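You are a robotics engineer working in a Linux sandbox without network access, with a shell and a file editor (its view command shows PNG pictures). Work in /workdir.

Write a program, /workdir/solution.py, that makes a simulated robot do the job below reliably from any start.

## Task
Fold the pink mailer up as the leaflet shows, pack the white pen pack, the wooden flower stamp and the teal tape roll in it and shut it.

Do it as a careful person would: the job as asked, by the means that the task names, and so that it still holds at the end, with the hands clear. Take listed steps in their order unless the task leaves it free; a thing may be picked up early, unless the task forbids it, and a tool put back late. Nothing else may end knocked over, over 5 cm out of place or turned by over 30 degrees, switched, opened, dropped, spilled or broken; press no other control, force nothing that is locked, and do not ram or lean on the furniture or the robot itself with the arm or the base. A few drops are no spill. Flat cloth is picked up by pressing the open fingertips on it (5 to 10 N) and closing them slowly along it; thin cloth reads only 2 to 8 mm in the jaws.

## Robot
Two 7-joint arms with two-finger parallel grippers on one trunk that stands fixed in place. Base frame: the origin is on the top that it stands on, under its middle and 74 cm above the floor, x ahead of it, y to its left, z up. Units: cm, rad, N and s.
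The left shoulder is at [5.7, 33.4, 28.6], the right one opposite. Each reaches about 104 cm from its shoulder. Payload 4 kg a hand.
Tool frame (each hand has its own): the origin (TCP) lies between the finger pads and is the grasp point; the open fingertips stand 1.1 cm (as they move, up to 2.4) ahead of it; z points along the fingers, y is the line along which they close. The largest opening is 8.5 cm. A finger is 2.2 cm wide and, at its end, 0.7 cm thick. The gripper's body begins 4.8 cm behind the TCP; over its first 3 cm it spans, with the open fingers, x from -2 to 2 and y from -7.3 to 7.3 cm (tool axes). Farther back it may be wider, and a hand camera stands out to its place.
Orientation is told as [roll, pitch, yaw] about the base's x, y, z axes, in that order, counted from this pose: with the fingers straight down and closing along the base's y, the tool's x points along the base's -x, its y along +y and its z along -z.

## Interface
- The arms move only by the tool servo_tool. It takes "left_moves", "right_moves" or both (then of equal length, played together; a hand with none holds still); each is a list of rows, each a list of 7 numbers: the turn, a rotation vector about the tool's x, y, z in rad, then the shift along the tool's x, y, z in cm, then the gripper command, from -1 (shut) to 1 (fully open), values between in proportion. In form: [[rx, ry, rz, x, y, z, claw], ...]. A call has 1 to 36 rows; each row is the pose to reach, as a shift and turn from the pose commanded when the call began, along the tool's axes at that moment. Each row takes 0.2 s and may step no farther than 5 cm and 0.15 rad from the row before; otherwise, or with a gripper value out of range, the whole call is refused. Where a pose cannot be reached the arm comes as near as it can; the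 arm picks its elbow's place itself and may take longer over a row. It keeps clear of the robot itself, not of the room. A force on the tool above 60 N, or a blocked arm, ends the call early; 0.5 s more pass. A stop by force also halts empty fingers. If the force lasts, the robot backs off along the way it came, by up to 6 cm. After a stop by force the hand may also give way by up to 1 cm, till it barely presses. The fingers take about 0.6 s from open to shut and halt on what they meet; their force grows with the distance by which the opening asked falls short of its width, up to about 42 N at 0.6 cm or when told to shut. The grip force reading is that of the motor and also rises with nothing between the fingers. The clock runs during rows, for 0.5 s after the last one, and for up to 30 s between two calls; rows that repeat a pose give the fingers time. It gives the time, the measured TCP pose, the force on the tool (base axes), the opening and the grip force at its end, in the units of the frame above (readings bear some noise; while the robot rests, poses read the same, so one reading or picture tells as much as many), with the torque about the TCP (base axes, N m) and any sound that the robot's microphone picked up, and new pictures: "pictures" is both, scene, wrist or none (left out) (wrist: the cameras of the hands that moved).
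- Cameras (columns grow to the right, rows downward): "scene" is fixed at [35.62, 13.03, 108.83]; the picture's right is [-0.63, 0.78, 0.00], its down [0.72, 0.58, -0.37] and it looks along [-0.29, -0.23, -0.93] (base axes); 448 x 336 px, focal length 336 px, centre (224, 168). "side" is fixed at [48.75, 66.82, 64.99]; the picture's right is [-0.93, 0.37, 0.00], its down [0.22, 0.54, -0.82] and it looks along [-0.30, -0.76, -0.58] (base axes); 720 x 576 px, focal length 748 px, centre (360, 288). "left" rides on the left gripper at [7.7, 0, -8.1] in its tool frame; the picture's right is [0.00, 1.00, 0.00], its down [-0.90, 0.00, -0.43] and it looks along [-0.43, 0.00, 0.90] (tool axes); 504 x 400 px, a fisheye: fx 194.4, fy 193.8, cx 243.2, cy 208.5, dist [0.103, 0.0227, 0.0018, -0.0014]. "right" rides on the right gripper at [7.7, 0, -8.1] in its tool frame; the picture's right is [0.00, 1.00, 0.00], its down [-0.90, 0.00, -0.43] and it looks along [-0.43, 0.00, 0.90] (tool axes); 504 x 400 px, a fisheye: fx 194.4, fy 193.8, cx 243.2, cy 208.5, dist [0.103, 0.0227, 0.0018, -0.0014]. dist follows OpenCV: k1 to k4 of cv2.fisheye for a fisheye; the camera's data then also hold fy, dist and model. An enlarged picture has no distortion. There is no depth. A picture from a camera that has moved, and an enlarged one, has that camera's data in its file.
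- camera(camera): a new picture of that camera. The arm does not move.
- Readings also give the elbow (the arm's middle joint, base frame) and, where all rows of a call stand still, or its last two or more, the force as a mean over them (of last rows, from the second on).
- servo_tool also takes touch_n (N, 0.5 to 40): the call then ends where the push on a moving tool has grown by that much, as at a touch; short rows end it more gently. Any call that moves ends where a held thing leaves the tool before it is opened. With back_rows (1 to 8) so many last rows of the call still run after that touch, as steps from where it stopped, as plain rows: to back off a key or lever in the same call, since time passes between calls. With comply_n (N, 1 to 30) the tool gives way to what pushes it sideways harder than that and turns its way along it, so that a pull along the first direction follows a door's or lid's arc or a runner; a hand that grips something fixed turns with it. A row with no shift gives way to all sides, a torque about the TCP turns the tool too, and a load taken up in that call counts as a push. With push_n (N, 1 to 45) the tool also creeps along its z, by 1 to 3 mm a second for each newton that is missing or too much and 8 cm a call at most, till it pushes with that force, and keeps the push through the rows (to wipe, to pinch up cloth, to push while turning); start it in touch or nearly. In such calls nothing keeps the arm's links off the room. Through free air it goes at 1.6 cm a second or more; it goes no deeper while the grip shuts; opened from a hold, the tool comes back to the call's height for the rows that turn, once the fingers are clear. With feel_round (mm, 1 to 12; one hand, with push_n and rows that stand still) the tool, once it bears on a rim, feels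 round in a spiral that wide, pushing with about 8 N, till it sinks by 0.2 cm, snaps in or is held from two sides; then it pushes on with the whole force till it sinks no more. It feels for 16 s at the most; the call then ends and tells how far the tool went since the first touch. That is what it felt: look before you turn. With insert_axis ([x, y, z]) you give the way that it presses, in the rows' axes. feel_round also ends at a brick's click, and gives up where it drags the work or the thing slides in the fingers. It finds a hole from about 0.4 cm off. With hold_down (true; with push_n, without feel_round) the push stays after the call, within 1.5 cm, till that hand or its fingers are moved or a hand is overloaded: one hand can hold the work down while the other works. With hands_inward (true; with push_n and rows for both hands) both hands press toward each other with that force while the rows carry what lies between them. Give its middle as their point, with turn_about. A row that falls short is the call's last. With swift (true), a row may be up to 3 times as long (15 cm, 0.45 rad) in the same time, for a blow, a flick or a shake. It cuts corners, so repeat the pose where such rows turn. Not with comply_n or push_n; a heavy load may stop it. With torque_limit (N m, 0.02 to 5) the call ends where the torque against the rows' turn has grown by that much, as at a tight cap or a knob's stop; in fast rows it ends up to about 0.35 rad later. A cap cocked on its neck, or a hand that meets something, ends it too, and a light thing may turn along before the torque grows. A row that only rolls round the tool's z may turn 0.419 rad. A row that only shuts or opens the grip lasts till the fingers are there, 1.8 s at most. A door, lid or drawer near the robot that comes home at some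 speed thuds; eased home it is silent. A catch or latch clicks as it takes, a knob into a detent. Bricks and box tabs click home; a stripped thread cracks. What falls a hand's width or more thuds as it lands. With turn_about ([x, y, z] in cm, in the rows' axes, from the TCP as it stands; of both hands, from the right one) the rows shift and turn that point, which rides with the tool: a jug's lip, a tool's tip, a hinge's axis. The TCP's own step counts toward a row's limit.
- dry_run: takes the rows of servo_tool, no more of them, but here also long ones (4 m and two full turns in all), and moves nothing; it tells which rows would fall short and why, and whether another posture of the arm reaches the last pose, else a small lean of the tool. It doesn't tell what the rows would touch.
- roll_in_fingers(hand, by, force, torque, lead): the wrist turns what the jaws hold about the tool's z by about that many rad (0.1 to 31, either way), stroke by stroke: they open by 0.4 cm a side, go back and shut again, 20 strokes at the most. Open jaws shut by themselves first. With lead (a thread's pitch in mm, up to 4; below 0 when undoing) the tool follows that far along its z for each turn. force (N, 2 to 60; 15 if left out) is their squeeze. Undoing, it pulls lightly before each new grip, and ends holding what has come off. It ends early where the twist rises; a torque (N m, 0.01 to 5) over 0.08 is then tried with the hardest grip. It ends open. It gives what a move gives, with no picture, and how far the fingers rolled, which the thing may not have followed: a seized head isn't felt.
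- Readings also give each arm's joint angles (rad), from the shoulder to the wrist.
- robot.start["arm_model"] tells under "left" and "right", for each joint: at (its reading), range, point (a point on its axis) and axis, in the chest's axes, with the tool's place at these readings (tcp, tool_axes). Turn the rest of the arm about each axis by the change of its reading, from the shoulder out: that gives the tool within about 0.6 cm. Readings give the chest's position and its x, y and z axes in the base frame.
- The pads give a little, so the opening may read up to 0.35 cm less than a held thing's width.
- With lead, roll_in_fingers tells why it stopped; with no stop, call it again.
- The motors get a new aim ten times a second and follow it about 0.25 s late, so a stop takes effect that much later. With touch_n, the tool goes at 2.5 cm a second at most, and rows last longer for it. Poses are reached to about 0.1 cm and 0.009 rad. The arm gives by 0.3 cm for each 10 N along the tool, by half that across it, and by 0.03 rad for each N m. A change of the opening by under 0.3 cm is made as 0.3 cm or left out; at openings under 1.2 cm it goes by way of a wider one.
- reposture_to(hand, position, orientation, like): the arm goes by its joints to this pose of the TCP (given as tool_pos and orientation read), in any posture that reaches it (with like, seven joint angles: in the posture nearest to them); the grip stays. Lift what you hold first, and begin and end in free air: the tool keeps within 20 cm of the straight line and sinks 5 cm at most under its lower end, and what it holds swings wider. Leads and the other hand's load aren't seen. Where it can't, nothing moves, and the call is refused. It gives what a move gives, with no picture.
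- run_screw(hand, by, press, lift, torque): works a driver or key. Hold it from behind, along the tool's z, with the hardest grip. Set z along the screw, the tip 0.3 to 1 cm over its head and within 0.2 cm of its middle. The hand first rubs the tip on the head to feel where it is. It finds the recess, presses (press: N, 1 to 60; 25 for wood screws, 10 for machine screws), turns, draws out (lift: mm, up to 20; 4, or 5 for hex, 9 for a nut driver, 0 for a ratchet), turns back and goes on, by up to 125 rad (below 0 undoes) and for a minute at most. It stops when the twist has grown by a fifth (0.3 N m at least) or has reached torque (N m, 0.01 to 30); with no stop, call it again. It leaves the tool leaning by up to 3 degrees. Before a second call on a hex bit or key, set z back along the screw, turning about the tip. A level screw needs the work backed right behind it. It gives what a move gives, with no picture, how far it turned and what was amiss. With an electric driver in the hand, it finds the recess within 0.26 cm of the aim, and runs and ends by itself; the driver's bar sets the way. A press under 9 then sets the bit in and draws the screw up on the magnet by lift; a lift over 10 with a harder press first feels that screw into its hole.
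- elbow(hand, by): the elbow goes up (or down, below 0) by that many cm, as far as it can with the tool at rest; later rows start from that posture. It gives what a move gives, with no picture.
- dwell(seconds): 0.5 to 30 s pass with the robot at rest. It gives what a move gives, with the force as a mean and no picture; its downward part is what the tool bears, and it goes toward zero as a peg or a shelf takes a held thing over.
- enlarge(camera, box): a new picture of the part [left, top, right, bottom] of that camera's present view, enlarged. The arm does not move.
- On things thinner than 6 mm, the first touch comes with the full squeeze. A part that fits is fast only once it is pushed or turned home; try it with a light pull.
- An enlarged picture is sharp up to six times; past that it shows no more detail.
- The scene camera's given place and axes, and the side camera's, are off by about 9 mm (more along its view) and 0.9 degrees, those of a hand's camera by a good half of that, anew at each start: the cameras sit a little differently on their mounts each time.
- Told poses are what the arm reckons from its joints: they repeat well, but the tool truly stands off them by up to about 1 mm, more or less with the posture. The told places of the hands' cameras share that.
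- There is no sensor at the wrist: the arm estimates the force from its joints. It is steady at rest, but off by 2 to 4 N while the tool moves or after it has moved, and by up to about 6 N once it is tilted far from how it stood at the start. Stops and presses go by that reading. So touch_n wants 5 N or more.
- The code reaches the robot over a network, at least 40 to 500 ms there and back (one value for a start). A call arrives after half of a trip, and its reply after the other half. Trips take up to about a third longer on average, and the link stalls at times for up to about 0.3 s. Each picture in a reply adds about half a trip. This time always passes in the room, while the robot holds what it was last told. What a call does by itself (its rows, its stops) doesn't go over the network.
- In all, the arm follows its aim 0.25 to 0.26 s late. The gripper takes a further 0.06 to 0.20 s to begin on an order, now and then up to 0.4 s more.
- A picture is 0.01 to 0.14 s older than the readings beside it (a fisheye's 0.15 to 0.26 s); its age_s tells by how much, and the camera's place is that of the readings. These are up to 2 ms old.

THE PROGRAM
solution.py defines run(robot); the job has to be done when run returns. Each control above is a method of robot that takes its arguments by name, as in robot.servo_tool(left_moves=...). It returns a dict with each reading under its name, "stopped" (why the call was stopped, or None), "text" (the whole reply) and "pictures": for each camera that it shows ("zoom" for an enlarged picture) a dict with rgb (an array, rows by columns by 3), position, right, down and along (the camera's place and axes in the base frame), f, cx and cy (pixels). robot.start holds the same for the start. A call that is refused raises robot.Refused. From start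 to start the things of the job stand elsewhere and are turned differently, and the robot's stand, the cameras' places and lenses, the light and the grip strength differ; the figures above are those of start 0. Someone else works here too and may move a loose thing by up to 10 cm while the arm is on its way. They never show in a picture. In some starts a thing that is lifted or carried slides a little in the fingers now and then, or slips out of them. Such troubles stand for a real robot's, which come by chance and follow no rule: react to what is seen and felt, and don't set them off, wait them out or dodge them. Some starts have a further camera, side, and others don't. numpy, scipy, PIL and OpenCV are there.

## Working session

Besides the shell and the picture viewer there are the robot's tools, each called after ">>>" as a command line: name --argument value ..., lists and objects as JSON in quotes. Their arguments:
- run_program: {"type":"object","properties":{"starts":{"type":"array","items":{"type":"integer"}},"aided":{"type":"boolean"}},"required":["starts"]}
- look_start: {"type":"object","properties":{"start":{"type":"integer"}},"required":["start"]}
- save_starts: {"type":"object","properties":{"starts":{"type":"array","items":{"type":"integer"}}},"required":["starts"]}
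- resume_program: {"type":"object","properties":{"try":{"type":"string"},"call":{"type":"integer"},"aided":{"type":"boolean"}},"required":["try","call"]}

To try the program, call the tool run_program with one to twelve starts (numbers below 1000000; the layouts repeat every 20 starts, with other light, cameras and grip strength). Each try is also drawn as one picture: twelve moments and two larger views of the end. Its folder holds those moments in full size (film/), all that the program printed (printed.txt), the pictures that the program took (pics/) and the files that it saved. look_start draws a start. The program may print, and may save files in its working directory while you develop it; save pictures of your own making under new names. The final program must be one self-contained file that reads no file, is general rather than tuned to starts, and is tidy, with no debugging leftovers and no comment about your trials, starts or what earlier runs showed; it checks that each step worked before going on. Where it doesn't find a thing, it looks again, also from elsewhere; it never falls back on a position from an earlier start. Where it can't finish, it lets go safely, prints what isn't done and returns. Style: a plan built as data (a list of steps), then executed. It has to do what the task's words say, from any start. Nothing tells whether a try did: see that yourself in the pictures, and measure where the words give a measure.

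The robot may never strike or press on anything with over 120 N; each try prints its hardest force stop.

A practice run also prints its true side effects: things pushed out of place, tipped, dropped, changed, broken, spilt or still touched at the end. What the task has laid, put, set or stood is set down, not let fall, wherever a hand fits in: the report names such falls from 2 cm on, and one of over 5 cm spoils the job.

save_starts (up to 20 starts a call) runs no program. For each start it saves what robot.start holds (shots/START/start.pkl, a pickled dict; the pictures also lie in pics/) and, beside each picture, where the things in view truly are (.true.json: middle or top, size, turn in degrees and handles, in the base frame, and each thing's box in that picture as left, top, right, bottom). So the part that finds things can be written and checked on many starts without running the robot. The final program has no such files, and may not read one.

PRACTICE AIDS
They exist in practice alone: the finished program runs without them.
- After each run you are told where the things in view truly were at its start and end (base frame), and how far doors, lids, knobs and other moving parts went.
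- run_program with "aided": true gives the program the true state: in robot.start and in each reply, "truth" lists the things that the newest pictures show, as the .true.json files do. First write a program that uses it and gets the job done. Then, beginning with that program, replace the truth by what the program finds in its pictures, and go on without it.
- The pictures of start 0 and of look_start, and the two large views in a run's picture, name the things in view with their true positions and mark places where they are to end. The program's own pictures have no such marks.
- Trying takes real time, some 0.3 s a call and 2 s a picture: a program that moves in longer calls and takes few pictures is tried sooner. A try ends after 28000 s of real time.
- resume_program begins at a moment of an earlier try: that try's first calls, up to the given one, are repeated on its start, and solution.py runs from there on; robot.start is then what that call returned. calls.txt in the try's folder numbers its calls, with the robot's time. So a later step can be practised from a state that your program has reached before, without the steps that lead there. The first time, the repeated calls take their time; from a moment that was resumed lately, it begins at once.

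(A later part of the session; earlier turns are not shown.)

```bash
cd /workdir && cat src/c_shapes.py src/e_eyes.py
```

```text
# ---------------------------------------------------------------- shapes

CARD = 0.3
Fold = namedtuple("Fold", "parent hinge outward plate")


class Plate:
    """A flat piece, with points along its outline, the outward direction at each, and points on its face."""

    def __init__(self, outline, thickness=CARD, spacing=0.7):
        self.thickness = thickness
        self.corners = np.c_[np.array(outline, float), np.zeros(len(outline))]
        sides = np.roll(self.corners, -1, 0) - self.corners
        up = unit(np.cross(self.corners, sides).sum(0))
        edge, outward = [], []
        for corner, side in zip(self.corners, sides):
            n = max(1, round(np.linalg.norm(side) / spacing))
            edge += [corner + side * (k + 0.5) / n for k in range(n)]
            outward += [unit(np.cross(side, up))] * n
        self.edge, self.outward = np.array(edge), np.array(outward)
        self.face, self.around = ((self.edge + by * self.outward)[1::3] for by in (-0.6, 1.0))


def blank():
    """The mailer's panels as they lie flat. Those that it has twice are named with the sign of their end."""
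    def across(*half):
        return Plate([*half, *[(-u, v) for u, v in half[::-1]]])

    folds = {
        "floor": Fold(None, 0 * X, X, across((9.33, -5.15), (9.33, 5.15))),
        "front": Fold("floor", -5.15 * Y, -Y, across((9.15, -5.15), (9.15, -12.45), (1.1, -12.45), (0.55, -11.45))),
        "back": Fold("floor", 5.15 * Y, Y, across((9.15, 5.15), (9.15, 12.48))),
        "lid": Fold("back", 12.48 * Y, Y, across((8.25, 12.48), (8.25, 22.5))),
        "flap": Fold("lid", 22.5 * Y, Y, across((7.85, 22.5), (7.85, 27.2), (7.2, 28.6), (5.8, 29.22))),
    }
    for s in (1, -1):
        def end(*outline):
            return Plate([(s * u, v) for u, v in outline])

        def along(*half):
            return end(*half, *[(u, -v) for u, v in half[::-1]])

        ear = ((9.0, 5.45), (13.75, 5.45), (13.75, 10.6), (11.5, 12.13), (9.0, 12.18))
        wing = ((0, 0.25), (1.5, 0.45), (3, 1.1), (4.6, 2.3), (5.7, 3.6), (6.42, 4.7), (6.42, 7.2), (0, 9.3))
        folds["outer", s] = Fold("floor", 9.33 * s * X, s * X, along((9.33, 5.32), (16.63, 5.32)))
        folds["top", s] = Fold(("outer", s), 16.63 * s * X, s * X, along((16.63, 4.9), (17.31, 4.9)))
        folds["inner", s] = Fold(("top", s), 17.31 * s * X, s * X, along((17.31, 4.9), (24.43, 4.65), (24.43, 1), (24.67, 0.9)))
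        folds["front ear", s] = Fold("front", 9.0 * s * X, s * X, end(*[(u, -v) for u, v in ear]))
        folds["back ear", s] = Fold("back", 9.0 * s * X, s * X, end(*ear))
        folds["wing", s] = Fold("lid", 8.17 * s * X, s * X, end(*[(8.17 + w, 12.48 + r) for w, r in wing]))
    return folds


FOLDS = blank()


class Mailer:
    """The mailer in a state: x, y and yaw of its floor, and the angle of each fold that is not flat."""

    @staticmethod
    def parts(state):
        frames = {None: (turn(Z * state["yaw"]), vec(state["x"], state["y"], CARD / 2))}
        for name, fold in FOLDS.items():
            (R, t), bend = frames[fold.parent], turn(state.get(name, 0) * vec(fold.outward[1], -fold.outward[0], 0))
            frames[name] = R @ bend, t + R @ (fold.hinge - bend @ fold.hinge)
        return [(fold.plate, *frames[name]) for name, fold in FOLDS.items()]

    @staticmethod
    def colour(r, g, b):
        return np.clip(5 * (r + b - 2 * g) / (r + 80), -0.3, 1.1)


class Thing:
    """A thing to pack, in a state: x, y and z of the middle of its underside, its yaw and its pitch.

    One whose sides are much darker than its top is known by its top alone.
    """

    def __init__(self, name, size, colour, is_round=False, by_top=False):
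        self.name, self.size, self.colour = name, vec(*size), colour
        corners = [(cos(a), sin(a)) for a in range(0, 360, 15)] if is_round else [(1, -1), (1, 1), (-1, 1), (-1, -1)]
        self.plate = Plate(corners * self.size[:2] / 2, 0 if by_top else size[2], 0.5)
        self.turns = [0] if is_round else np.arange(0, 180, 60 / size[0])

    def parts(self, state):
        R = turn(Z * state["yaw"]) @ turn(Y * state.get("pitch", 0))
        return [(self.plate, R, foot_of(state) + R[:, 2] * (self.size[2] - self.plate.thickness / 2))]


def foot_of(state):
    return vec(state["x"], state["y"], state["z"])


def woody(r, g, b):
    red, yellow = np.log((r + 15) / (g + 15)), np.log((g + 15) / (b + 15))
    return np.min([3.3 * red, 6.6 * yellow - 0.3, (r - b) / 22 - 0.2], 0).clip(0, 1.25) ** 3


def teal(r, g, b):
    return np.clip(4 * (g - r) / (g + 40) - 0.15, 0, 1.2)


def white(r, g, b):
    return 3 * np.log(np.maximum(b, 70) / 130) + teal(r, g, b)


STAMP = Thing("wooden flower stamp", (5.0, 3.8, 1.8), woody)
TAPE = Thing("teal tape roll", (4.4, 4.4, 1.6), teal, is_round=True)
PEN = Thing("white pen pack", (14.8, 4.4, 1.7), white, by_top=True)
PEN_OVER_BOX = Thing(PEN.name, PEN.size, lambda *rgb: -Mailer.colour(*rgb))


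def rim(parts, eye):
    """The outline points in sight from the eye: their part, their place in it, and their outward direction there."""
    owner = np.concatenate([np.full(len(part[0].edge), k) for k, part in enumerate(parts)])
    local = []
    for plate, R, t in parts:
        seen_from = (eye - t) @ R
        side = np.full(len(plate.edge), np.sign(seen_from[2]))
        if plate.thickness > CARD:
            side[((seen_from - plate.edge) * plate.outward).sum(1) > 0] *= -1
        local.append(plate.edge + np.outer(side, Z * plate.thickness / 2))
    local, outward = np.concatenate(local), np.concatenate([part[0].outward for part in parts])
    points, free = placed(parts, owner, local), np.ones(len(owner), bool)
    for k, (plate, R, t) in enumerate(parts):
        a, b = (eye - t) @ R, (points - t) @ R
        hit = (a + (b - a) * (a[2] / (a[2] - b[:, 2] + 1e-9))[:, None])[:, :2]
        inside = ((hit > plate.corners.min(0)[:2] + 0.1) & (hit < plate.corners.max(0)[:2] - 0.1)).all(1)
        free &= ~(inside & (a[2] * b[:, 2] < 0) & (owner != k))
    return owner[free], local[free], outward[free]


def placed(parts, owner, local):
    """Points of parts in the base frame."""
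    R, t = (np.array([part[k] for part in parts]) for k in (1, 2))
    return np.einsum("nij,nj->ni", R[owner], local) + t[owner]


def outline(shape, state):
    """All outline points of a shape in the base frame."""
    return np.concatenate([plate.edge @ R.T + t for plate, R, t in shape.parts(state)])


# ---------------------------------------------------------------- eyes

CAMERAS = ("scene", "side", *HANDS)
Fit = namedtuple("Fit", "state doubt support errors trust")


def sample(image, pixels):
    """The image's values at these places, and zero outside it."""
    return cv2.remap(image, (pixels - 0.5).astype(np.float32), None, cv2.INTER_LINEAR)


class View:
    """One picture. Its camera's error is a shift and a turn in the axes of the camera's mount."""

    def __init__(self, camera, picture, mount=np.eye(3)):
        self.index, self.picture, self.mount = CAMERAS.index(camera), picture, mount
        self.maps = {}
        self.correct(np.zeros((len(CAMERAS), 6)))

    def correct(self, errors):
        error = errors[self.index]
        self.eye = vec(*self.picture["position"]) + self.mount @ error[:3]
        self.axes = turn(self.mount @ error[3:]) @ np.array([self.picture[k] for k in ("right", "down", "along")]).T
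        return self

    def project(self, points):
        c, d = self.picture, (points - self.eye) @ self.axes
        if c.get("model") == "fisheye":
            r = np.hypot(d[..., 0], d[..., 1]) + 1e-9
            angle = np.arctan2(r, np.maximum(d[..., 2], 0))
            scale = angle * np.polyval([*c["dist"][::-1], 1], angle ** 2) / r * np.where(angle < 1.08, 1, 9)
        else:
            scale = 1 / np.maximum(d[..., 2], 1)
        return d[..., :2] * scale[..., None] * (c["f"], c.get("fy", c["f"])) + (c["cx"], c["cy"])

    def map(self, shape):
        """How much each pixel looks like the shape's colour, and how that changes to the right and down."""
        if shape not in self.maps:
            rgb = cv2.GaussianBlur(np.asarray(self.picture["rgb"], np.float32), (0, 0), 0.7)
            like = shape.colour(*cv2.split(rgb))
            slope = [ndimage.gaussian_filter(like, 1.0, order) for order in ((0, 1), (1, 0))]
            self.maps[shape] = like, np.dstack(slope)
        return self.maps[shape]

    def match(self, shape, parts, span):
        """Pair outline points with the places, within that span, where the shape's colour ends.

        Gives for each pair the part, the point in it, the pixel, the outward direction and the size of a pixel.
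        """
        owner, local, outward = rim(parts, self.eye)
        points = placed(parts, owner, local)
        pixel = self.project(points)
        ahead, out = (self.project(placed(parts, owner, local + 0.05 * d)) - pixel for d in (np.cross(Z, outward), outward))
        normal = ahead[:, ::-1] * (1, -1) / (np.linalg.norm(ahead, axis=1, keepdims=True) + 1e-9)
        normal *= np.sign((normal * out).sum(1))[:, None]
        size = np.linalg.norm(points - self.eye, axis=1) / self.picture["f"]
        line, stride = np.arange(-20, 21), np.maximum(span / size, 2.5) / 20
        slope = sample(self.map(shape)[1], pixel[:, None] + (stride[:, None] * line)[..., None] * normal[:, None])
        drop = -np.einsum("nkc,nc->nk", slope, normal)
        askew = np.abs(np.einsum("nkc,nc->nk", slope, normal[:, ::-1] * (1, -1)))
        before, here, after = drop[:, :-2], drop[:, 1:-1], drop[:, 2:]
        worth = (here > before) * (here >= after) * (here > 0.1) * (here > 2.2 * askew[:, 1:-1]) * np.minimum(here, 0.3)
        best = np.arange(len(owner)), (worth * (1 - (line[1:-1] / 26) ** 2)).argmax(1)
        found = worth[best] > 0
        offset = line[1:-1][best[1]] + (after - before)[best] / np.maximum(4 * here - 2 * (before + after), 1e-9)[best]
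        target = pixel + (stride * offset)[:, None] * normal
        return owner[found], local[found], target[found], normal[found], size[found]


def support(views, shape, state, span=0.2):
    """The number of outline points that the views bear out. An edge that two parts claim counts for the first alone."""
    parts, total = shape.parts(state), 0
    for view in views:
        owner, _, pixel, normal, size = view.match(shape, parts, span)
        shared = (np.linalg.norm(pixel[:, None] - pixel, axis=2) * size < 0.45) & (normal @ normal.T > 0.8)
        total += int((~(shared & (owner[:, None] < owner)).any(0)).sum())
    return total


def certainty(views, thing, state):
    """Roughly the number of views that bear out a thing's whole outline."""
    return sum((support([view], thing, state) / len(thing.plate.edge)) ** 2 for view in views)


class Eyes:
    """Takes pictures, fits shapes to them, and learns how far each camera is off its told place."""

    def __init__(self, arms):
        self.arms = arms
        self.fixed = {name: View(name, picture) for name, picture in arms.robot.start["pictures"].items() if name in CAMERAS[:2]}
        self.errors = np.zeros((len(CAMERAS), 6))
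        self.trust = np.diag(np.repeat([1.0, 0.7, 1.0, 0.7, 0.4, 0.4, 0.4, 0.4], 3) ** -2)

    def look(self, point, radius, hands=HANDS):
        """Views of what lies within that radius of a point, from the fixed cameras and those of these hands."""
        views = []
        for name, view in self.fixed.items():
            full = vec(*view.picture["rgb"].shape[1::-1])
            part = np.clip(2 * radius * view.picture["f"] / np.linalg.norm(point - view.eye) / full[1], 1 / 6, 1)
            corner = np.clip(view.correct(self.errors).project(point) - part * full / 2, 0, (1 - part) * full)
            reply = self.arms.call("enlarge", camera=name, box=[int(k) for k in (*corner, *(corner + part * full))])
            views.append(View(name, reply["pictures"]["zoom"]).correct(self.errors))
        return [*views, *map(self.glance, hands)]

    def glance(self, hand):
        picture = self.arms.call("camera", camera=hand)["pictures"][hand]
        return View(hand, picture, self.arms.measured(hand).R).correct(self.errors)

    @staticmethod
    def search(views, shape, state, radius, turns, cell=0.5, count=1):
        """So many states, shifted within that radius and turned by one of these angles, that best cover the shape's colour.

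        A shape of one piece has to stand out from what lies round it on every side.
        """
        parts = shape.parts({**state, "x": 0, "y": 0})
        points = np.concatenate([plate.face @ R.T + t for plate, R, t in parts])
        around = np.concatenate([plate.around @ R.T + t for plate, R, t in parts])
        n, margin = int(radius / cell), int(np.hypot(*around.T[:2]).max() / cell) + 1
        steps = np.arange(-n - margin, n + margin + 1) * cell
        grid = np.stack(np.meshgrid(state["x"] + steps, state["y"] + steps, 0, indexing="ij"), -1)[:, :, 0]
        levels = np.round(points[:, 2] / 1.5)
        layers = {k: np.array([sample(view.map(shape)[0], view.project(grid + Z * points[levels == k, 2].mean())) for view in views])
                  for k in set(levels)}

        def colour(point, level):
            i, j = np.round(point[:2] / cell).astype(int) + margin
            return layers[level][:, i:i + 2 * n + 1, j:j + 2 * n + 1]

        scores = np.zeros((len(turns), 2 * n + 1, 2 * n + 1))
        for k, angle in enumerate(turns):
            pairs = zip(points @ turn(-Z * angle), around @ turn(-Z * angle), levels)
            if len(parts) > 1:
                scores[k] = sum(colour(point, level) for point, _, level in pairs).sum(0)
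            else:
                contrast = sum(np.tanh(2.5 * (colour(point, level) - colour(beside, level))) for point, beside, level in pairs)
                scores[k] = (contrast ** 3).sum(0)
        top = scores.max(0)
        peaks = sorted(zip(*np.nonzero(top == ndimage.maximum_filter(top, 9))), key=lambda ij: -top[ij])[:count]
        return [{**state, "x": state["x"] + (i - n) * cell, "y": state["y"] + (j - n) * cell,
                 "yaw": state["yaw"] + turns[scores[:, i, j].argmax()]} for i, j in peaks]

    def spot(self, views, thing, state, radius):
        """The state of a thing that lies within that radius of where this state has it."""
        def best_of(guesses):
            fits = [self.fit(views, thing, guess, {"x": 2, "y": 2, "z": 0.15, "yaw": 10}, 0.9) for guess in guesses]
            return max(fits, key=lambda fit: certainty(views, thing, fit.state))

        rough = best_of([state, *self.search(views, thing, state, radius, thing.turns, count=4)]).state
        return best_of({**rough, "yaw": rough["yaw"] + angle} for angle in (0, 45, 90, 135)).state

    def shift(self, view, thing, state, direction):
        """How far along that direction a thing is from where this state has it."""
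        guesses = [{**state, **dict(zip("xyz", foot_of(state) + by * direction))} for by in (0, 1.5, -1.5, 3, -3)]
        fits = [self.fit([view], thing, guess, {"x": 1, "y": 1, "z": 0.3, "pitch": 3}, 0.9) for guess in guesses]
        shifts = vec(*[(foot_of(fit.state) - foot_of(state)) @ direction for fit in fits])
        worth = vec(*[fit.support for fit in fits]) - np.abs(shifts)
        require(worth.max() > len(thing.plate.edge) / 4, f"the {thing.name} is not to be seen in the fingers")
        return shifts[worth.argmax()]

    @staticmethod
    def sweep(views, shape, state, name):
        """The state with that fold at the angle that the views bear out best. In doubt it stays as it is."""
        def worth(angle):
            return support(views, shape, {**state, name: angle}, 0.35) - min(abs(angle - state[name]) / 2, 14)

        return {**state, name: max([state[name], *np.arange(-15, 111, 2.5)], key=worth)}

    def fit(self, views, shape, state, doubt, span=1.5, learn=False):
        """Refine the entries of the state that are in doubt by that much, and with learn the cameras' errors too."""
        n = len(doubt)
        prior, trust = vec(*[state.get(k, 0) for k in doubt]), np.diag(vec(*doubt.values()) ** -2)
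        if learn:
            prior, trust = np.r_[prior, self.errors.ravel()], linalg.block_diag(trust, self.trust)

        def arrange(x):
            for view in views:
                view.correct(x[n:].reshape(-1, 6) if learn else self.errors)
            return shape.parts({**state, **dict(zip(doubt, x))})

        def misses(x, matches):
            parts = arrange(x)
            return np.concatenate([((view.project(placed(parts, owner, local)) - target) * normal).sum(1) * size
                                   for view, (owner, local, target, normal, size) in zip(views, matches)])

        x = prior
        for span in np.geomspace(span, 0.25, 6):
            parts = arrange(x)
            matches = [view.match(shape, parts, span) for view in views]
            noise = np.hypot(0.05, 0.5 * np.concatenate([match[-1] for match in matches]))
            miss = misses(x, matches)
            J = np.array([misses(x + 1e-4 * e, matches) - miss for e in np.eye(len(x))]).T / 1e-4
            J[np.abs(J).max(1, initial=0) > 50] = 0
            step = 0 * x
            for _ in range(5):
                weight = 1 / (4 * noise ** 2 * (1 + ((miss + J @ step) / np.hypot(noise, span / 3)) ** 2) ** 2)
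                known = J.T @ (weight[:, None] * J) + trust
                step = np.linalg.solve(known, trust @ (prior - x) - J.T @ (weight * miss))
            x = x + step
        arrange(x)
        state, spread = {**state, **dict(zip(doubt, x))}, np.linalg.inv(known)
        cameras = (x[n:].reshape(-1, 6), np.linalg.inv(spread[n:, n:])) if learn else (self.errors, self.trust)
        return Fit(state, dict(zip(doubt, np.sqrt(np.diag(spread)))), support(views, shape, state), *cameras)
```

```bash
cd /workdir && cat src/z_dev.py src/zz_run.py rs.py st.sh sum.sh noside.py tab.py t9.py
```

```text
# ================================================================ DEV ONLY
import time as _time, traceback as _tb
np.set_printoptions(suppress=True, precision=2, linewidth=220)
_log = open('log.txt', 'w')
def log(*a): print(*a, file=_log, flush=True)
class Dev:
    T = {}; fresh = {}; n = 0; job = None; verbose = True; tag = ''
    @classmethod
    def upd(c, r):
        t = r.get('truth')
        if t:
            if isinstance(t, dict): t = t['things']
            c.fresh = {th['name']: th for th in t}; c.watch(r); c.T.update(c.fresh); c.seen.update(c.fresh)
    held = {}
    @classmethod
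    def watch(c, r):
        if 'left_tool_pos' not in r: r = c.job.arms.last if c.job else None
        for k in ('white pen pack', 'wooden flower stamp', 'teal tape roll', 'order board', 'yellow t-shirt', 'pink mailer'):
            if r is None or k not in c.fresh or k not in c.T: continue
            t = c.fresh[k]; p = vec(*t['centre']); d = p - c.T[k]['centre']; short = k.split()[-2]
            h = min(HANDS, key=lambda h: np.linalg.norm(p - r[h + '_tool_pos'])); far = np.linalg.norm(p - r[h + '_tool_pos'])
            if k == 'pink mailer':
                if np.linalg.norm(d) > 1.5 and not (c.job.pinching or c.job.pressing): log(f'EVENT #{c.n} {short} moved {d} hand {far:.0f} off')
            elif k != 'order board' and far < 7 and c.job.carrying and c.job.carrying[1].name == k and 3.5 < r[h + '_gripper_width'] < 5.3 and r[h + '_grip_force'] > 8:
                loc = (p - r[h + '_tool_pos']) @ Rotation.from_euler('xyz', r[h + '_orientation']).as_matrix() @ DOWN
                if k in c.held and np.linalg.norm(loc - c.held[k]) > .25: log(f'EVENT #{c.n} {short} slid {loc - c.held[k]} tilt {t["tilt"]}')
                c.held[k] = loc
            else:
                was = c.held.pop(k, None)
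                if np.linalg.norm(d) > .5 and not (c.job.pinching and np.linalg.norm(p[:2] - c.T['pink mailer']['centre'][:2]) < 12): log(f'EVENT #{c.n} {short} {"moved" if was is None else "let go"} {d} to z {p[2]:.1f} yaw {wrap(t["yaw"] - c.T[k]["yaw"]):.0f} tilt {t["tilt"]} hand {far:.0f} off')
    @classmethod
    def box(c):
        m = c.T['pink mailer']; a = m['yaw']; est = []
        for k, off in (('front wall', 180), ('back wall', 0)):
            if 'pink mailer ' + k in c.fresh:
                a2 = azimuth(c.fresh['pink mailer ' + k]['axis']); est.append((a2 - a + 90) % 180 - 90)
        if est: a += .6 * np.mean(est)
        return vec(*m['centre'][:2], a)
    @classmethod
    def angles(c):
        return ' '.join(f"{''.join(w[0] for w in k.split()[2:])}={v['now']:.0f}" for k, v in sorted(c.fresh.items()) if 'now' in v and abs(v['now']) > 1.5)
_call = Arms.call
def _dev_call(self, name, **kw):
    Dev.n += 1; r = _call(self, name, **kw); Dev.upd(r)
    j = Dev.job
    if name == 'reposture_to': log(f"#{Dev.n} {r['time_s']:.0f}s rep", kw['hand'], np.abs(vec(*r[kw['hand'] + '_joint angles']) - kw['like']).max().round(2), r['stopped'] or '')
    if name in ('servo_tool', 'dwell') and j is not None and (Dev.verbose and not Dev.quiet or r['stopped'] or 'out of reach' in r['text']):
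        s = f"#{Dev.n} {r['time_s']:.0f}s"
        for h in HANDS:
            if h + '_moves' in kw or name == 'dwell':
                q = self.measured(h); M = turn(Z * j.place[2]); p = M.T @ (q.p + reach(q.gap) * q.R[:, 2] - vec(*j.place[:2], 0)); F = M.T @ self.force(h)
                s += f" {h[0].upper()}({p[0]:.1f},{p[1]:.1f},{p[2]:.1f}|{q.gap:.1f}) F({F[0]:.0f},{F[1]:.0f},{F[2]:.0f})"
        if 'pink mailer' in Dev.fresh:
            d = Dev.box() - j.place; d[:2] = (turn(Z * j.place[2]).T @ vec(*d[:2], 0))[:2]
            s += f" d({d[0]:.1f},{d[1]:.1f},{d[2]:.0f}|{Dev.T['pink mailer']['tilt']})"
            a = Dev.angles().split(); old = getattr(Dev, 'old', []); Dev.old = a
            s += ' ' + ' '.join([x for x in a if x not in old] + [x.split('=')[0] + '-' for x in old if x.split('=')[0] not in [y.split('=')[0] for y in a]])
        ex = [l for l in r['text'].split('\n') if not l.startswith(('stops so far', 'left_', 'right_', 'time_s', 'chest', 'left joints', 'right joints'))]
        if ex: s += ' >> ' + ' | '.join(ex)[:130]
        log(s)
    return r
Arms.call = _dev_call
def snap(job, cam='side'):
    if cam in job.arms.robot.start.get('pictures', {}) or True:
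        try: job.arms.call('camera', camera=cam)
        except Exception as e: log('snap', e)
def zoom(job, cam='side', half=20, z=6):
    try:
        c = Dev.cams.get(cam) or job.arms.call('camera', camera=cam)['pictures'][cam]; Dev.cams[cam] = c
        d = vec(*job.place[:2], z) - c['position']; k = c['f'] / (d @ c['along']); x, y = c['cx'] + k * (d @ c['right']), c['cy'] + k * (d @ c['down'])
        H, W = c['rgb'].shape[:2]
        job.arms.call('enlarge', camera=cam, box=[int(max(0, x - k * half)), int(max(0, y - k * half * .8)), int(min(W, x + k * half)), int(min(H, y + k * half * .8))])
    except Exception as e: log('zoom', e)
Dev.cams = {}
def which(robot):
    c = robot.start.get('pictures', {}).get('scene')
    if c is None: c = robot.camera(camera='scene')['pictures']['scene']; Dev.n += 1
    return STARTS.get((round(float(c['f']), 1), round(float(c['position'][0]), 1)), -1)
Dev.quiet = False
def _quiet(f):
    def g(*a, **k):
        old = Dev.quiet; Dev.quiet = True
        try: return f(*a, **k)
        finally: Dev.quiet = old
    return g
Arms.travel = _quiet(Arms.travel)
def swivel(arms, h):
    q = arms.measured(h); n = unit(q.p - WRIST * q.R[:, 2] - arms.shoulder[h]); up = unit(Z - n[2] * n); e = vec(*arms.last[h + '_elbow']) - arms.shoulder[h]
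    return round(np.degrees(np.arctan2(e @ np.cross(n, up), e @ up)))
def dev_project(c, P):
    d = P - c['position']; x, y, z = d @ c['right'], d @ c['down'], d @ c['along']
    if c.get('model') == 'fisheye':
        r = np.hypot(x, y) + 1e-9; t = np.arctan2(r, z); k = c['dist']; td = t * (1 + k[0] * t**2 + k[1] * t**4 + k[2] * t**6 + k[3] * t**8)
        return np.stack([c['cx'] + c['f'] * td * x / r, c['cy'] + c['fy'] * td * y / r], -1)
    return np.stack([c['cx'] + c['f'] * x / z, c['cy'] + c['f'] * y / z], -1)
def peek(job, cam, point, half=6):
    try:
        c = Dev.cams.get(cam) or job.arms.call('camera', camera=cam)['pictures'][cam]
        if cam not in HANDS: Dev.cams[cam] = c
        P = vec(*job.place[:2], 0) + turn(Z * job.place[2]) @ vec(*point)
        x, y = dev_project(c, P); k = c['f'] / np.linalg.norm(P - c['position']) * half; H, W = c['rgb'].shape[:2]
        x, y = np.clip(x, k, W - k), np.clip(y, .8 * k, H - .8 * k)
        job.arms.call('enlarge', camera=cam, box=[int(x - k), int(y - .8 * k), int(x + k), int(y + .8 * k)])
    except Exception as e: log('peek', e)

import pickle as _pk
def tname(k):
    if isinstance(k, str): return 'pink mailer ' + {'front': 'front wall', 'back': 'back wall', 'lid': 'lid', 'flap': 'tuck flap'}[k]
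    return 'pink mailer ' + ('right ' if k[1] > 0 else 'left ') + {'outer': 'outer wall', 'top': 'wall top', 'inner': 'inner wall', 'wing': 'lid wing'}.get(k[0], k[0])
_look = Eyes.look
def _dev_look(self, *a, **k):
    Dev.seen = {}; Dev.views = _look(self, *a, **k); return Dev.views
Eyes.look = _dev_look
Dev.seen = {}; Dev.keep = True
def _record(kind, *info):
    if not Dev.keep: return
    V = [(CAMERAS[v.index], {**v.picture, 'rgb': cv2.imencode('.jpg', np.asarray(v.picture['rgb']), [1, 95, 7, 0x111111])[1]}, v.mount) for v in Dev.views]
    j = Dev.job
    _pk.dump(dict(views=V, info=info, truth=Dev.seen, T=Dev.T, errors=j.eyes.errors, state=dict(j.state), step=Dev.tag, hands={h: tuple(j.arms.measured(h)) for h in HANDS}), open(f'o{Dev.n:03d}_{kind}.pkl', 'wb'))
Dev.record = _record
_observe = Job.observe
def _dev_observe(self, expected=(), *a, **k):
    before = dict(self.state); t0 = _time.process_time(); f = None
    try: f = _observe(self, expected, *a, **k)
    finally: _record('box', before, dict(expected), a, k, bool(self.pressing or self.pinching))
    s = f'  see#{Dev.n} n={f.support} {_time.process_time() - t0:.1f}s'
    if 'pink mailer' in Dev.seen:
        Dev.fresh = Dev.seen; d = self.place - Dev.box(); s += f' err({d[0]:.2f},{d[1]:.2f},{wrap(d[2]):.1f})'
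        if apart(self.place, Dev.box()) > .3: s += ' POSE!'
    else: s += f' at {self.place}'
    for k, v in self.state.items():
        if k in ('x', 'y', 'yaw'): continue
        t = Dev.seen.get(tname(k), {}).get('now'); short = ''.join(w[0] for w in tname(k).split()[2:])
        if k in dict(expected) or t is not None and abs(t - v) > 4 and k[0] not in ('top', 'inner') or t is None and abs(before.get(k, 0) - v) > 5: s += f' {short}={v:.0f}~{f.doubt.get(k, 0):.0f}/' + ('?' if t is None else f'{t:.0f}')
    log(s)
    return f
Job.observe = _dev_observe
def dump(j):
    return _pk.dumps(dict(job={k: v for k, v in vars(j).items() if k not in ('arms', 'eyes', 'unpacked', 'tried', 'carrying')}, left=len(j.unpacked), errors=j.eyes.errors, trust=j.eyes.trust, aim={h: tuple(q) for h, q in j.arms.aim.items()}, T=Dev.T))

def print(*a, **k):
    import builtins
    if 'file' in k: builtins.print(*a, **k)
    else: log('RETRY', *a, '|', ' '.join(l for l in Dev.job.arms.last['text'].split('\n') if not l.startswith(('left_', 'right_', 'time_s', 'chest')))[:150])
def _err(thing, s):
    t = Dev.T.get(thing.name)
    if t is None: return f'at {foot_of(s)} {s["yaw"]:.0f}'
    d = foot_of(s) - t['centre'] + Z * thing.size[2] / 2
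    return f"err({d[0]:.1f},{d[1]:.1f},{d[2]:.1f},{0 if thing is TAPE else (s['yaw'] - t['yaw']) % 180 - 90:.0f})" + ('' if thing.name in Dev.seen else ' stale')
_spot = Eyes.spot
def _dev_spot(self, views, thing, state, radius, *a):
    s = _spot(self, views, thing, state, radius, *a); Dev.record('item' if radius < 20 else 'look', thing.name, dict(state), *a)
    log(f'  spot#{Dev.n} {thing.name.split()[-2]} r{radius} c={certainty(views, thing, s):.1f}', _err(thing, s)); return s
Eyes.spot = _dev_spot
def _held_log(thing, hand, hold, grip, slid):
    j = Dev.job; t = Dev.T.get(thing.name); q = j.arms.measured(hand); s = f'  held {hand} slid {slid:.2f}'
    if t: s += f" err {(hold - Z * thing.size[2] / 2) @ grip.R - (j.point(j.where(hand)) - t['centre']) @ q.R}"
    log(s)
def _in_box(thing):
    j = Dev.job; s = f'  INBOX {thing.name.split()[-2]}'
    if 'pink mailer' in Dev.T:
        b = Dev.box()
        for th in BERTHS:
            t = Dev.T[th.name]; p = turn(-Z * b[2]) @ (t['centre'] - vec(*b[:2], th.size[2] / 2))
            if abs(p[0]) < 10 and (th is thing or thing is TAPE): s += f" {th.name.split()[-2]}{p} a{(t['yaw'] - b[2]) % 180 - 90:.0f} t{t['tilt']}"
    log(s)
Dev.held_log, Dev.in_box = _held_log, _in_box
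SAVED = None; N0 = 0; FIRST = 0; LAST = 99
def steps(j, first, last=99):
    for k, (what, action, *args) in list(enumerate(PLAN))[first:last + 1]:
        Dev.tag = k; log(f'== {k} {what} #{Dev.n} {j.arms.last["time_s"]:.0f}s'); open(f's{k:02d}_{Dev.n}.state', 'wb').write(dump(j))
        j.attempt(action, *args) if hasattr(j, 'attempt') else action(j, *args)
    log('== END', Dev.n); open(f's99_{Dev.n}.state', 'wb').write(dump(j))
def main(j): steps(j, FIRST, LAST)
def run(robot):
    Dev.upd(robot.start); t0 = _time.time(); Dev.n = N0
    if SAVED:
        robot.start['pictures'] = {c: robot.camera(camera=c)['pictures'][c] for c in ('scene', 'side')}; Dev.n += 2
    j = Job(robot); Dev.job = j
    if SAVED:
        d = _pk.loads(SAVED); vars(j).update(d['job']); j.unpacked = j.unpacked[3 - d.get('left', 3):]; j.eyes.errors, j.eyes.trust = d['errors'], d['trust']; j.arms.aim = {h: Pose(*q) for h, q in d['aim'].items()}; Dev.T = {**d['T'], **Dev.T}
    try:
        main(j)
    except Exception as e:
        log('FAIL', repr(e), [(f.name, f.lineno) for f in _tb.extract_tb(e.__traceback__)][3:8]); zoom(j); zoom(j, 'scene')
    log('real', _time.time() - t0)
"""python3 rs.py TRY STEP [LAST]: write main.py that resumes before that step"""
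import sys,glob,os
f=sorted(glob.glob(f'runs/{sys.argv[1]}*/s{int(sys.argv[2]):02d}_*.state'))[0]; n=int(f.split('_')[-1][:-6])
open('main.py','w').write(f"SAVED={open(f,'rb').read()!r}\nN0={n}; FIRST={sys.argv[2]}; LAST={sys.argv[3] if len(sys.argv)>3 else 99}\n"+(open(sys.argv[4]).read() if len(sys.argv)>4 else ''))
os.system('sh build.sh'); print(f.split('/')[1],n)
# sh st.sh RUN STEP [chars]
awk -v k=$2 '/^==/{on=($2==k)} on' runs/$1*/log.txt | sed 's/ | .*joints allow.*//' | cut -c1-${3:-150}
date; for d in runs/$1*; do echo "${d#runs/} $(grep '^==' $d/log.txt | tail -1) $(grep real $d/log.txt | cut -c1-9)"; awk '/^==/{s=$2} /FAIL|RETRY/{print "  " s, $0}' $d/log.txt | sed 's/RETRY Trying again: //; s/stops so far.*//; s/ \[(.*//' | cut -c1-${2:-110}; done
_ei = Eyes.__init__
def _ns(self, arms): _ei(self, arms); self.fixed.pop('side', None)
Eyes.__init__ = _ns
import re,glob,sys
for f in sorted(glob.glob(f'runs/{sys.argv[1]}*/log.txt')):
    S={}; step=0; out=''; on=False
    for l in open(f):
        if l.startswith('=='):
            if out: print(f[5:-8],step,out)
            step=l.split()[1]; out=''; on=False
        if not l.startswith('#'):
            if 'RETRY' in l and out: out+='\n      again '; on=False
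            continue
        for k,v in re.findall(r' (\w+)=(-?\d+)',l): S[k]=v
        if step in('8','13'):
            e='r' if step=='8' else 'l'
            m=re.search(('L' if step=='8' else 'R')+r'\(([-\d.]+),([-\d.]+),([-\d.]+)\|([\d.]+)\) F\((.*?),(.*?),(.*?)\)',l)
            if m and .5<float(m[4])<1.8 and 'left the' not in l:
                if not on: out+=f"bw{S.get('bw')} fw{S.get('fw')} t{S.get(e+'wt')} i{S.get(e+'iw')} g{m[4]} {re.search(r'd[(].*?[)]',l)[0] if ' d(' in l else ''}:"; on=True
                out+=f" {m[3]}/{m[7]}"
            if 'click' in l or (on and out[-1]!='!' and int(S.get(e+'wt',0))>77): out+=' CLICK!' if 'CLICK' not in out.split('again')[-1] else ''
from vt import *
import sys
rows=[]
for f in sys.argv[1:]:
    o=obs(glob.glob(f'runs/{f}*.pkl')[0]); th={t.name:t for t in m.BERTHS}[o['info'][0]]; t=o['T'][th.name]
    st=dict(x=t['centre'][0],y=t['centre'][1],z=t['centre'][2]-th.size[2]/2,yaw=t['yaw']+90)
    V=o['V']; a=draw(V,th,st,220,crop=True)
    for v in V: v.picture={**v.picture,'rgb':np.repeat((np.clip(v.map(th)[0],0,2)*127).astype(np.uint8)[...,None],3,2)}
    rows.append(np.hstack([a,draw(V,th,st,220,crop=True)]))
save(rows)
```

```bash
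cd /workdir && sh sum.sh 064; echo; sh st.sh 064_start343 7 190; echo; sh st.sh 064_start343 22 190; echo; sh st.sh 064_start341 16 170 | head -30
```

```text
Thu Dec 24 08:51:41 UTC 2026
064_start341 == 16 make room beside the pen pack #254 393s real 1242
  16 the pen pack lies askew | left joints allow a turn about the tool's z of: [5.061, -2.618]
  16 the pen pack lies askew | left joints allow a turn about the tool's z of: [5.061, -2.618]
  16 the pen pack lies askew | left joints allow a turn about the tool's z of: [5.061, -2.618]
  16 FAIL Failed('the pen pack lies askew')
064_start342 == END 402 real 1461
064_start343 == END 446 real 1593
  7 stopped in row 7 (left hand): the force on the tool passed its limit at 60 N (the readings are from after 
  22 the lid is not shut | right joints allow a turn about the tool's z of: [2.094, -5.585] 
064_start344 == 16 make room beside the pen pack #250 454s real 1366
  16 the pen pack lies askew | left joints allow a turn about the tool's z of: [5.061, -2.618]
  16 the pen pack lies askew | left joints allow a turn about the tool's z of: [5.061, -2.618]
  16 the pen pack lies askew | left joints allow a turn about the tool's z of: [5.061, -2.618]
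  16 FAIL Failed('the pen pack lies askew')
064_start345 == END 423 real 1477
  16 the white pen pack is not where it was | left joints allow a turn about the tool's z of: [5.061, -2.618]
064_start346 == END 409 real 1464
064_start347 == END 403 real 1485
064_start348 == END 409 real 1560
064_start349 == END 454 real 1463
  15 stopped in row 3 (right hand): the held thing left the tool; the commanded pose is now the measured one |
  16 the pen pack lies askew | left joints allow a turn about the tool's z of: [5.061, -2.618]
064_start352 == END 419 real 1549
  16 the pen pack lies askew | left joints allow a turn about the tool's z of: [5.061, -2.793]

== 7 right the back wall for the first end #112 212s
#114 218s L(9.1,12.1,14.9|0.0) F(1,-1,2) d(0.0,-0.3,1|0) bw=73 l=-7 >> stopped in row 7 (left hand): the force on the tool passed its limit at 60 N (the readings are from after the stop); th
RETRY Trying again: stopped in row 7 (left hand): the force on the tool passed its limit at 60 N (the readings are from after the stop); the commanded pose is now the measured one
#115 219s L(11.5,13.4,19.1|0.0) F(-1,-1,1) d(0.0,-0.3,1|0) bw=74 rbe-
#116 222s L(31.4,2.0,25.8|0.0) F(-0,1,-0) d(0.0,-0.3,0|0) rbe=91
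#117 226s rep left 0.02 
  see#120 n=370 2.7s err(-0.26,0.09,-0.7) POSE! fw=93~0/90 bw=71~0/74 rfe=87~2/90 rbe=92~1/91
#122 236s rep left 0.07 
#124 241s L(8.0,12.0,13.9|0.0) F(0,-2,0) d(-0.0,-0.3,1|0) bw=76 l=-6 rfe-
#125 244s L(7.5,9.0,14.0|0.0) F(0,-1,1) d(-0.0,-0.3,1|0) bw=85 l=-4
#126 246s L(13.0,-0.1,18.5|0.0) F(1,-0,0) d(-0.0,-0.3,1|0) bw=84 rfe=90 rbe-
  see#129 n=327 0.9s err(-0.32,0.07,-0.7) POSE! bw=83~0/84

== 22 shut the lid #400 584s
EVENT #402 pen moved [1.8 0.3 0. ] to z 1.2 yaw -11 tilt 0 hand 12 off
EVENT #402 flower moved [2.4 1.2 0. ] to z 1.2 yaw -11 tilt 0 hand 12 off
EVENT #402 tape moved [1.1 1.1 0. ] to z 1.1 yaw -11 tilt 0 hand 9 off
#402 595s L(1.9,-1.3,11.1|5.3) F(1,-1,2) d(0.2,-2.4,-11|0) liw=84 lwt=95 l=20 rwt=84 tf=138 fw- >> stopped in row 25 (right hand): the held thing left the tool; the commanded pose is now the
#403 596s L(1.7,-1.8,10.6|5.3) F(6,4,25) d(0.2,-2.4,-11|0) llw=85 lwt=96 l=24 tf=136
EVENT #404 pen moved [0.7 0.4 0. ] to z 1.2 yaw -2 tilt 0 hand 10 off
EVENT #404 flower moved [0.8 0.6 0. ] to z 1.2 yaw -2 tilt 0 hand 11 off
EVENT #404 tape moved [0.6 0.5 0. ] to z 1.1 yaw -3 tilt 0 hand 10 off
#404 598s L(1.7,-4.2,9.1|5.1) F(2,-1,4) d(0.4,-3.4,-14|0) fw=90 liw=85 llw=89 lwt=94 l=51 rlw=89 tf=132 bw- >> stopped in row 5 (left hand): the held thing left the tool; the commanded pose 
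#405 600s L(1.5,-5.3,8.1|5.5) F(6,4,27) d(0.5,-3.5,-14|0) fw=89 l=72 tf=122
#406 604s L(1.5,-5.4,8.1|5.5) F(6,3,27) R(-9.8,-0.7,5.1|7.2) F(-2,-0,2) d(0.5,-3.6,-14|0) 
EVENT #407 pen moved [-0.1  0.6  0. ] to z 1.2 yaw 3 tilt 0 hand 9 off
#407 608s L(1.7,-5.7,8.6|5.0) F(1,-1,2) d(0.9,-3.6,-10|0) liw=86 l=70 rwt=83 tf=116 >> stopped in row 4 (left hand): the held thing left the tool; the commanded pose is now the measured one
#408 609s L(1.7,-5.7,8.5|5.0) F(1,-2,5) d(1.0,-3.5,-10|0) l=71 tf=115
#409 610s L(1.7,-5.6,15.9|4.9) F(1,-1,1) d(1.2,-3.4,-8|0) bw=91 l=61 tf=108 fw- >> stopped in row 3 (left hand): the held thing left the tool; the commanded pose is now the measured one
#410 611s L(1.7,-5.7,17.4|4.9) F(1,-1,0) d(1.2,-3.4,-8|0) fw=89 rwt-
#411 612s R(-9.6,-0.7,7.5|7.0) F(1,-0,-2) d(1.2,-3.4,-8|0) 
#412 613s L(17.6,-10.4,20.1|4.9) F(-1,-2,1) d(1.2,-3.4,-8|0) rwt=83 rlw-
#413 615s R(-27.2,-11.9,18.5|7.0) F(1,0,-1) d(1.2,-3.4,-8|0) rbe=90 rfe=90 riw=96 rlw=89 row=90 bw- lbe- lfe- liw- low-
  see#416 n=316 0.7s err(0.14,-0.02,0.3) llw=82~4/89 l=91~1/61 tf=90~4/108
RETRY Trying again: the lid is not shut
#417 617s L(17.1,-4.7,20.1|4.9) F(-1,-1,1) d(0.0,0.1,-0|0) 
#418 623s rep left 0.04 
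#419 624s R(-27.1,-12.0,18.5|7.0) F(1,1,-0) d(0.0,0.1,-0|0) 
#420 626s rep right 0.08 
  see#423 n=288 2.4s err(0.12,-0.03,0.0) fw=90~0/89 bw=90~0/? rfe=90~0/90 rbe=90~0/90 row=90~0/90 rwt=90~0/83 riw=90~0/96 lfe=90~0/? lbe=90~0/? low=90~0/? lwt=90~0/94 liw=90~0/? llw=82~4/89 
  see#428 n=299 0.7s err(0.08,0.18,-0.1) llw=82~4/89 l=94~1/61 tf=83~1/108
#429 635s R(-9.7,-0.3,7.5|7.1) F(0,0,7) d(-0.2,0.1,0|0) bw=91 lbe=90 lfe=90 liw=86 low=90 rbe- rfe- riw- rlw- row-
#430 637s R(-9.7,-0.4,7.4|7.3) F(0,1,30) d(-0.2,0.1,0|0) 
  see#433 n=290 0.6s err(0.11,0.19,0.5) llw=82~4/89 l=93~1/61 tf=84~1/108
#435 646s L(1.9,-2.1,9.7|4.9) F(1,-0,1) d(-0.2,0.0,-1|0) l=85 rlw=89 tf=94 bw-
#436 648s L(1.8,-5.7,6.9|4.9) F(1,-0,3) d(-0.2,0.0,-1|0) l=90 rfe=90 tf=89 rlw-
#437 653s L(1.8,-5.7,6.9|4.9) F(1,-1,2) R(-9.7,-0.3,7.4|7.2) F(1,1,29) d(-0.2,0.0,-1|0) 
#438 654s L(1.8,-5.8,8.4|4.9) F(0,-1,-1) d(-0.2,0.0,-1|0) 
#439 656s L(1.8,-5.7,17.4|4.9) F(-0,-0,1) d(-0.2,0.0,-1|0) bw=91 rfe-
#440 657s R(-9.7,-0.1,8.9|7.0) F(1,-1,-2) d(-0.2,0.0,-1|0)  >> stopped in row 1 (right hand): the held thing left the tool; the commanded pose is now the measured one
#441 658s R(-9.7,-0.3,9.9|7.0) F(0,-1,-2) d(-0.2,0.0,-1|0) 
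#442 659s L(17.0,-4.6,20.1|4.9) F(1,-1,2) d(-0.2,0.0,-1|0) 
#443 661s R(-27.2,-12.1,18.5|7.0) F(2,-0,-1) d(-0.2,0.0,-1|0) rbe=90 rfe=90 riw=96 rlw=89 row=90 bw- lbe- liw- llw- low-
  see#446 n=324 0.8s err(0.18,0.14,0.3) l=92~1/90

== 16 make room beside the pen pack #254 393s
  see#258 n=255 0.3s err(0.08,-0.06,-0.4)
#259 398s L(-0.1,2.9,3.0|5.0) F(1,-2,1) d(0.1,0.1,0|0) rbe=90 riw=95 row=90 lfe-
#260 400s L(-0.0,3.0,1.1|5.0) F(0,-1,-0) d(0.1,0.1,0|0) 
EVENT #261 pen moved [0.7 0.1 0. ] to z 1.2 yaw -2 tilt 0 hand 4 off
#261 402s L(-0.1,2.4,1.4|5.0) F(0,-2,0) d(0.1,-0.0,0|0) lfe=90 rwt-
#262 404s L(-0.1,-0.1,11.0|5.0) F(-1,-1,0) d(0.1,-0.0,0|0) rwt=85 lbe- lfe- rbe- row-
  see#265 n=246 0.2s err(0.01,-0.04,-0.4)
  INBOX pen pen[-0.09 -1.9   0.35] a0 t0
  spot#267 pen r12 c=0.4 err(6.0,10.1,-0.1,-6)
RETRY Trying again: the pen pack lies askew
#268 407s L(-0.1,-1.3,15.9|5.0) F(1,-1,-2) d(0.0,0.0,0|0) lfe=90 low-
#269 409s L(22.2,-7.1,20.0|5.0) F(0,-1,-1) d(0.0,0.0,1|0) low=90 rbe=90 rfe=90 row=90 bw- fw- liw- l-
#270 411s rep left 0.01 
#271 412s R(-22.8,-14.9,18.1|5.0) F(0,-1,-1) d(0.0,0.0,1|0) 
#272 419s rep right 0.09 
  see#275 n=348 0.2s err(0.04,-0.01,-0.1) fw=90~0/? bw=90~0/? rfe=90~0/90 rbe=90~0/90 row=90~0/90 rwt=90~0/85 riw=90~0/95 lfe=90~0/90 lbe=90~0/? low=90~0/90 lwt=90~0/91 l
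  see#279 n=231 0.3s err(-0.01,0.05,-0.2)
#280 425s L(0.0,2.9,3.1|5.0) F(0,-1,-1) d(-0.0,-0.0,0|0) bw=89 fw=90 lbe=90 liw=88 l=-3 lfe- rfe-
#281 426s L(-0.0,3.1,1.1|5.0) F(0,-2,-0) d(-0.0,0.1,-1|0) 
#282 429s L(-0.0,2.4,1.3|5.0) F(-0,-1,-1) d(-0.0,0.1,-1|0) 
#283 430s L(-0.0,-0.1,11.1|5.0) F(-0,-1,-1) d(-0.0,0.1,-1|0) lbe- low- rbe-
  see#286 n=232 0.3s err(0.03,0.03,0.5)
  INBOX pen pen[-0.08 -2.    0.35] a1 t0
  spot#288 pen r12 c=0.4 err(6.0,10.6,-0.1,-6)
RETRY Trying again: the pen pack lies askew
#289 433s L(0.0,-1.4,15.9|5.0) F(-0,-0,0) d(-0.0,0.0,-1|0) rfe=90 row-
#290 434s L(22.1,-7.2,20.0|5.0) F(-0,-2,-1) d(-0.0,0.0,-1|0) lfe=90 low=90 rbe=90 row=90 bw- fw- liw- l-
#291 436s rep left 0.02 
#292 437s R(-22.9,-15.4,18.0|5.0) F(-1,-0,-2) d(-0.0,0.0,-1|0) 
```

```bash
cd /workdir && for s in 3 6; do sh st.sh 064_start343 $s 170; done; for s in 20 21; do sh st.sh 064_start343 $s 170; done; grep -E '^ *(113|114|400|401|402)\b' runs/064_start343*/calls.txt | cut -c1-300
```

```text
== 3 stand the back wall up #61 111s
#63 120s rep right 0.01 
  see#67 n=533 0.8s err(0.15,0.06,-0.1)
#68 125s R(1.0,-3.4,1.0|8.5) F(-1,-1,9) d(-0.1,0.1,0|0) bw=34
#69 126s R(1.0,-3.4,1.0|8.5) F(-1,-2,26) d(-0.1,0.1,0|0) 
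  see#72 n=425 0.6s err(0.15,0.07,-0.1)
#74 132s L(-2.1,9.8,19.6|0.0) F(0,-0,0) d(-0.1,0.1,0|0) bw=76 l=6 tf=2
#75 135s L(0.0,5.3,5.6|0.0) F(0,1,2) d(-0.1,0.1,0|0) bw=100 tf-
#76 137s L(-0.1,1.2,3.0|0.0) F(5,13,17) d(-0.1,0.1,0|0) bw=146 lbe=-24 l=-18 rbe=-24
#77 143s L(-0.1,1.0,2.9|0.0) F(3,10,14) R(1.0,-3.5,1.0|8.5) F(-1,-3,25) d(-0.1,0.0,0|0) bw=148 lbe=-30 l=-21 rbe=-30
#78 148s L(21.9,10.5,15.7|0.0) F(1,-1,1) d(-0.1,0.0,0|0) bw=84 lbe=-13 l=-6 rbe=-13
#79 149s R(1.0,-3.3,2.7|8.5) F(-0,-1,-3) d(-0.1,0.0,0|0) 
#80 150s R(-2.0,-14.1,8.0|8.5) F(1,1,-2) d(-0.1,0.0,0|0) lbe-
#81 152s L(31.7,4.1,19.7|0.0) F(0,-0,0) d(-0.1,0.0,0|0) lbe=-13 rbe-
#82 162s rep left 0.06 
  see#85 n=613 1.5s err(0.12,0.06,-0.0) fw=28~0/27 bw=81~0/84
== 6 fold in the first back ear #105 198s
#107 204s L(5.9,3.1,1.2|0.0) F(3,-2,1) d(-0.1,-0.1,1|0) bw=73 rbe=157
#108 209s L(5.9,3.1,1.2|0.0) F(3,-2,1) R(-6.0,-5.6,4.0|0.3) F(-0,1,1) d(-0.0,-0.2,1|0) bw=72
#109 212s L(17.0,0.1,3.0|0.0) F(1,-1,1) d(-0.0,-0.3,1|0) rbe=91
  see#112 n=350 1.5s err(-0.26,0.03,-1.1) POSE! rbe=91~1/91
== 20 fold in the second wing #367 535s
#368 537s L(6.1,-5.2,4.1|3.2) F(-0,-0,1) d(-0.1,-0.0,-0|0) 
#369 538s L(6.9,-5.1,11.1|3.2) F(0,-0,1) d(-0.1,-0.0,-0|0) bw-
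#370 540s L(16.1,-8.0,14.0|2.9) F(0,0,1) d(-0.1,-0.0,-0|0) lbe=90 lfe=90 l=-7 fw- rbe- riw-
#372 546s rep right 0.08 
  see#377 n=254 0.3s err(-0.01,0.18,0.2)
#378 551s R(-9.7,-0.3,7.5|7.0) F(1,-1,6) d(-0.1,0.1,-0|0) bw=89 fw=90 l=-6 rfe- row-
#379 553s R(-9.7,-0.3,7.4|7.3) F(0,1,31) d(-0.1,0.1,-0|0) 
  see#382 n=246 0.2s err(0.08,0.07,0.2)
#384 560s L(4.3,2.4,13.3|0.0) F(-0,-2,1) d(-0.1,-0.0,-0|1) liw=88 l=-4 riw=95 rlw=152 rwt=84 bw- fw-
#385 565s L(4.4,2.4,13.3|0.0) F(0,-2,1) R(-9.7,-0.4,7.4|7.3) F(0,1,29) d(-0.1,-0.0,-0|1) rlw=151
#386 568s L(13.9,-0.4,13.3|0.0) F(0,-0,1) d(-0.1,-0.0,-0|0) bw=89 fw=90 l=-3 rlw=87 riw-
  see#389 n=292 0.6s err(0.01,0.12,0.1) rlw=88~1/87
== 21 crease the flap #389 568s
#391 572s L(4.5,5.2,21.8|6.0) F(0,-1,1) d(-0.1,0.0,-0|0) rwt-
#392 574s L(4.6,5.2,21.9|0.3) F(-0,-1,1) d(-0.1,0.0,-0|0) bw=90 l-
#393 577s L(4.6,7.2,18.3|0.3) F(3,-2,6) d(-0.1,0.0,-0|0) bw=85 l=-26 tf=88
#394 580s L(4.6,7.2,18.3|0.3) F(3,-2,6) R(-9.7,-0.4,7.4|7.3) F(1,1,28) d(-0.1,0.0,-0|0) tf=89
#395 581s L(4.5,1.2,20.1|0.3) F(1,0,1) d(-0.1,0.0,-0|0) bw=91 tf=51 l-
#396 582s L(4.6,1.2,20.1|2.5) F(1,-1,1) d(-0.1,0.0,-0|0) l=-4
#397 584s L(4.6,-0.1,25.4|0.0) F(1,-1,0) d(-0.1,0.0,-0|0) l=-6 tf=48
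  see#400 n=291 1.0s err(-0.37,-0.07,0.0) POSE! l=-0~0/-6 tf=45~0/48
113 215.7 s servo_tool
114 218.3 s servo_tool
400 584.6 s camera
401 587.5 s servo_tool
402 594.7 s servo_tool
```

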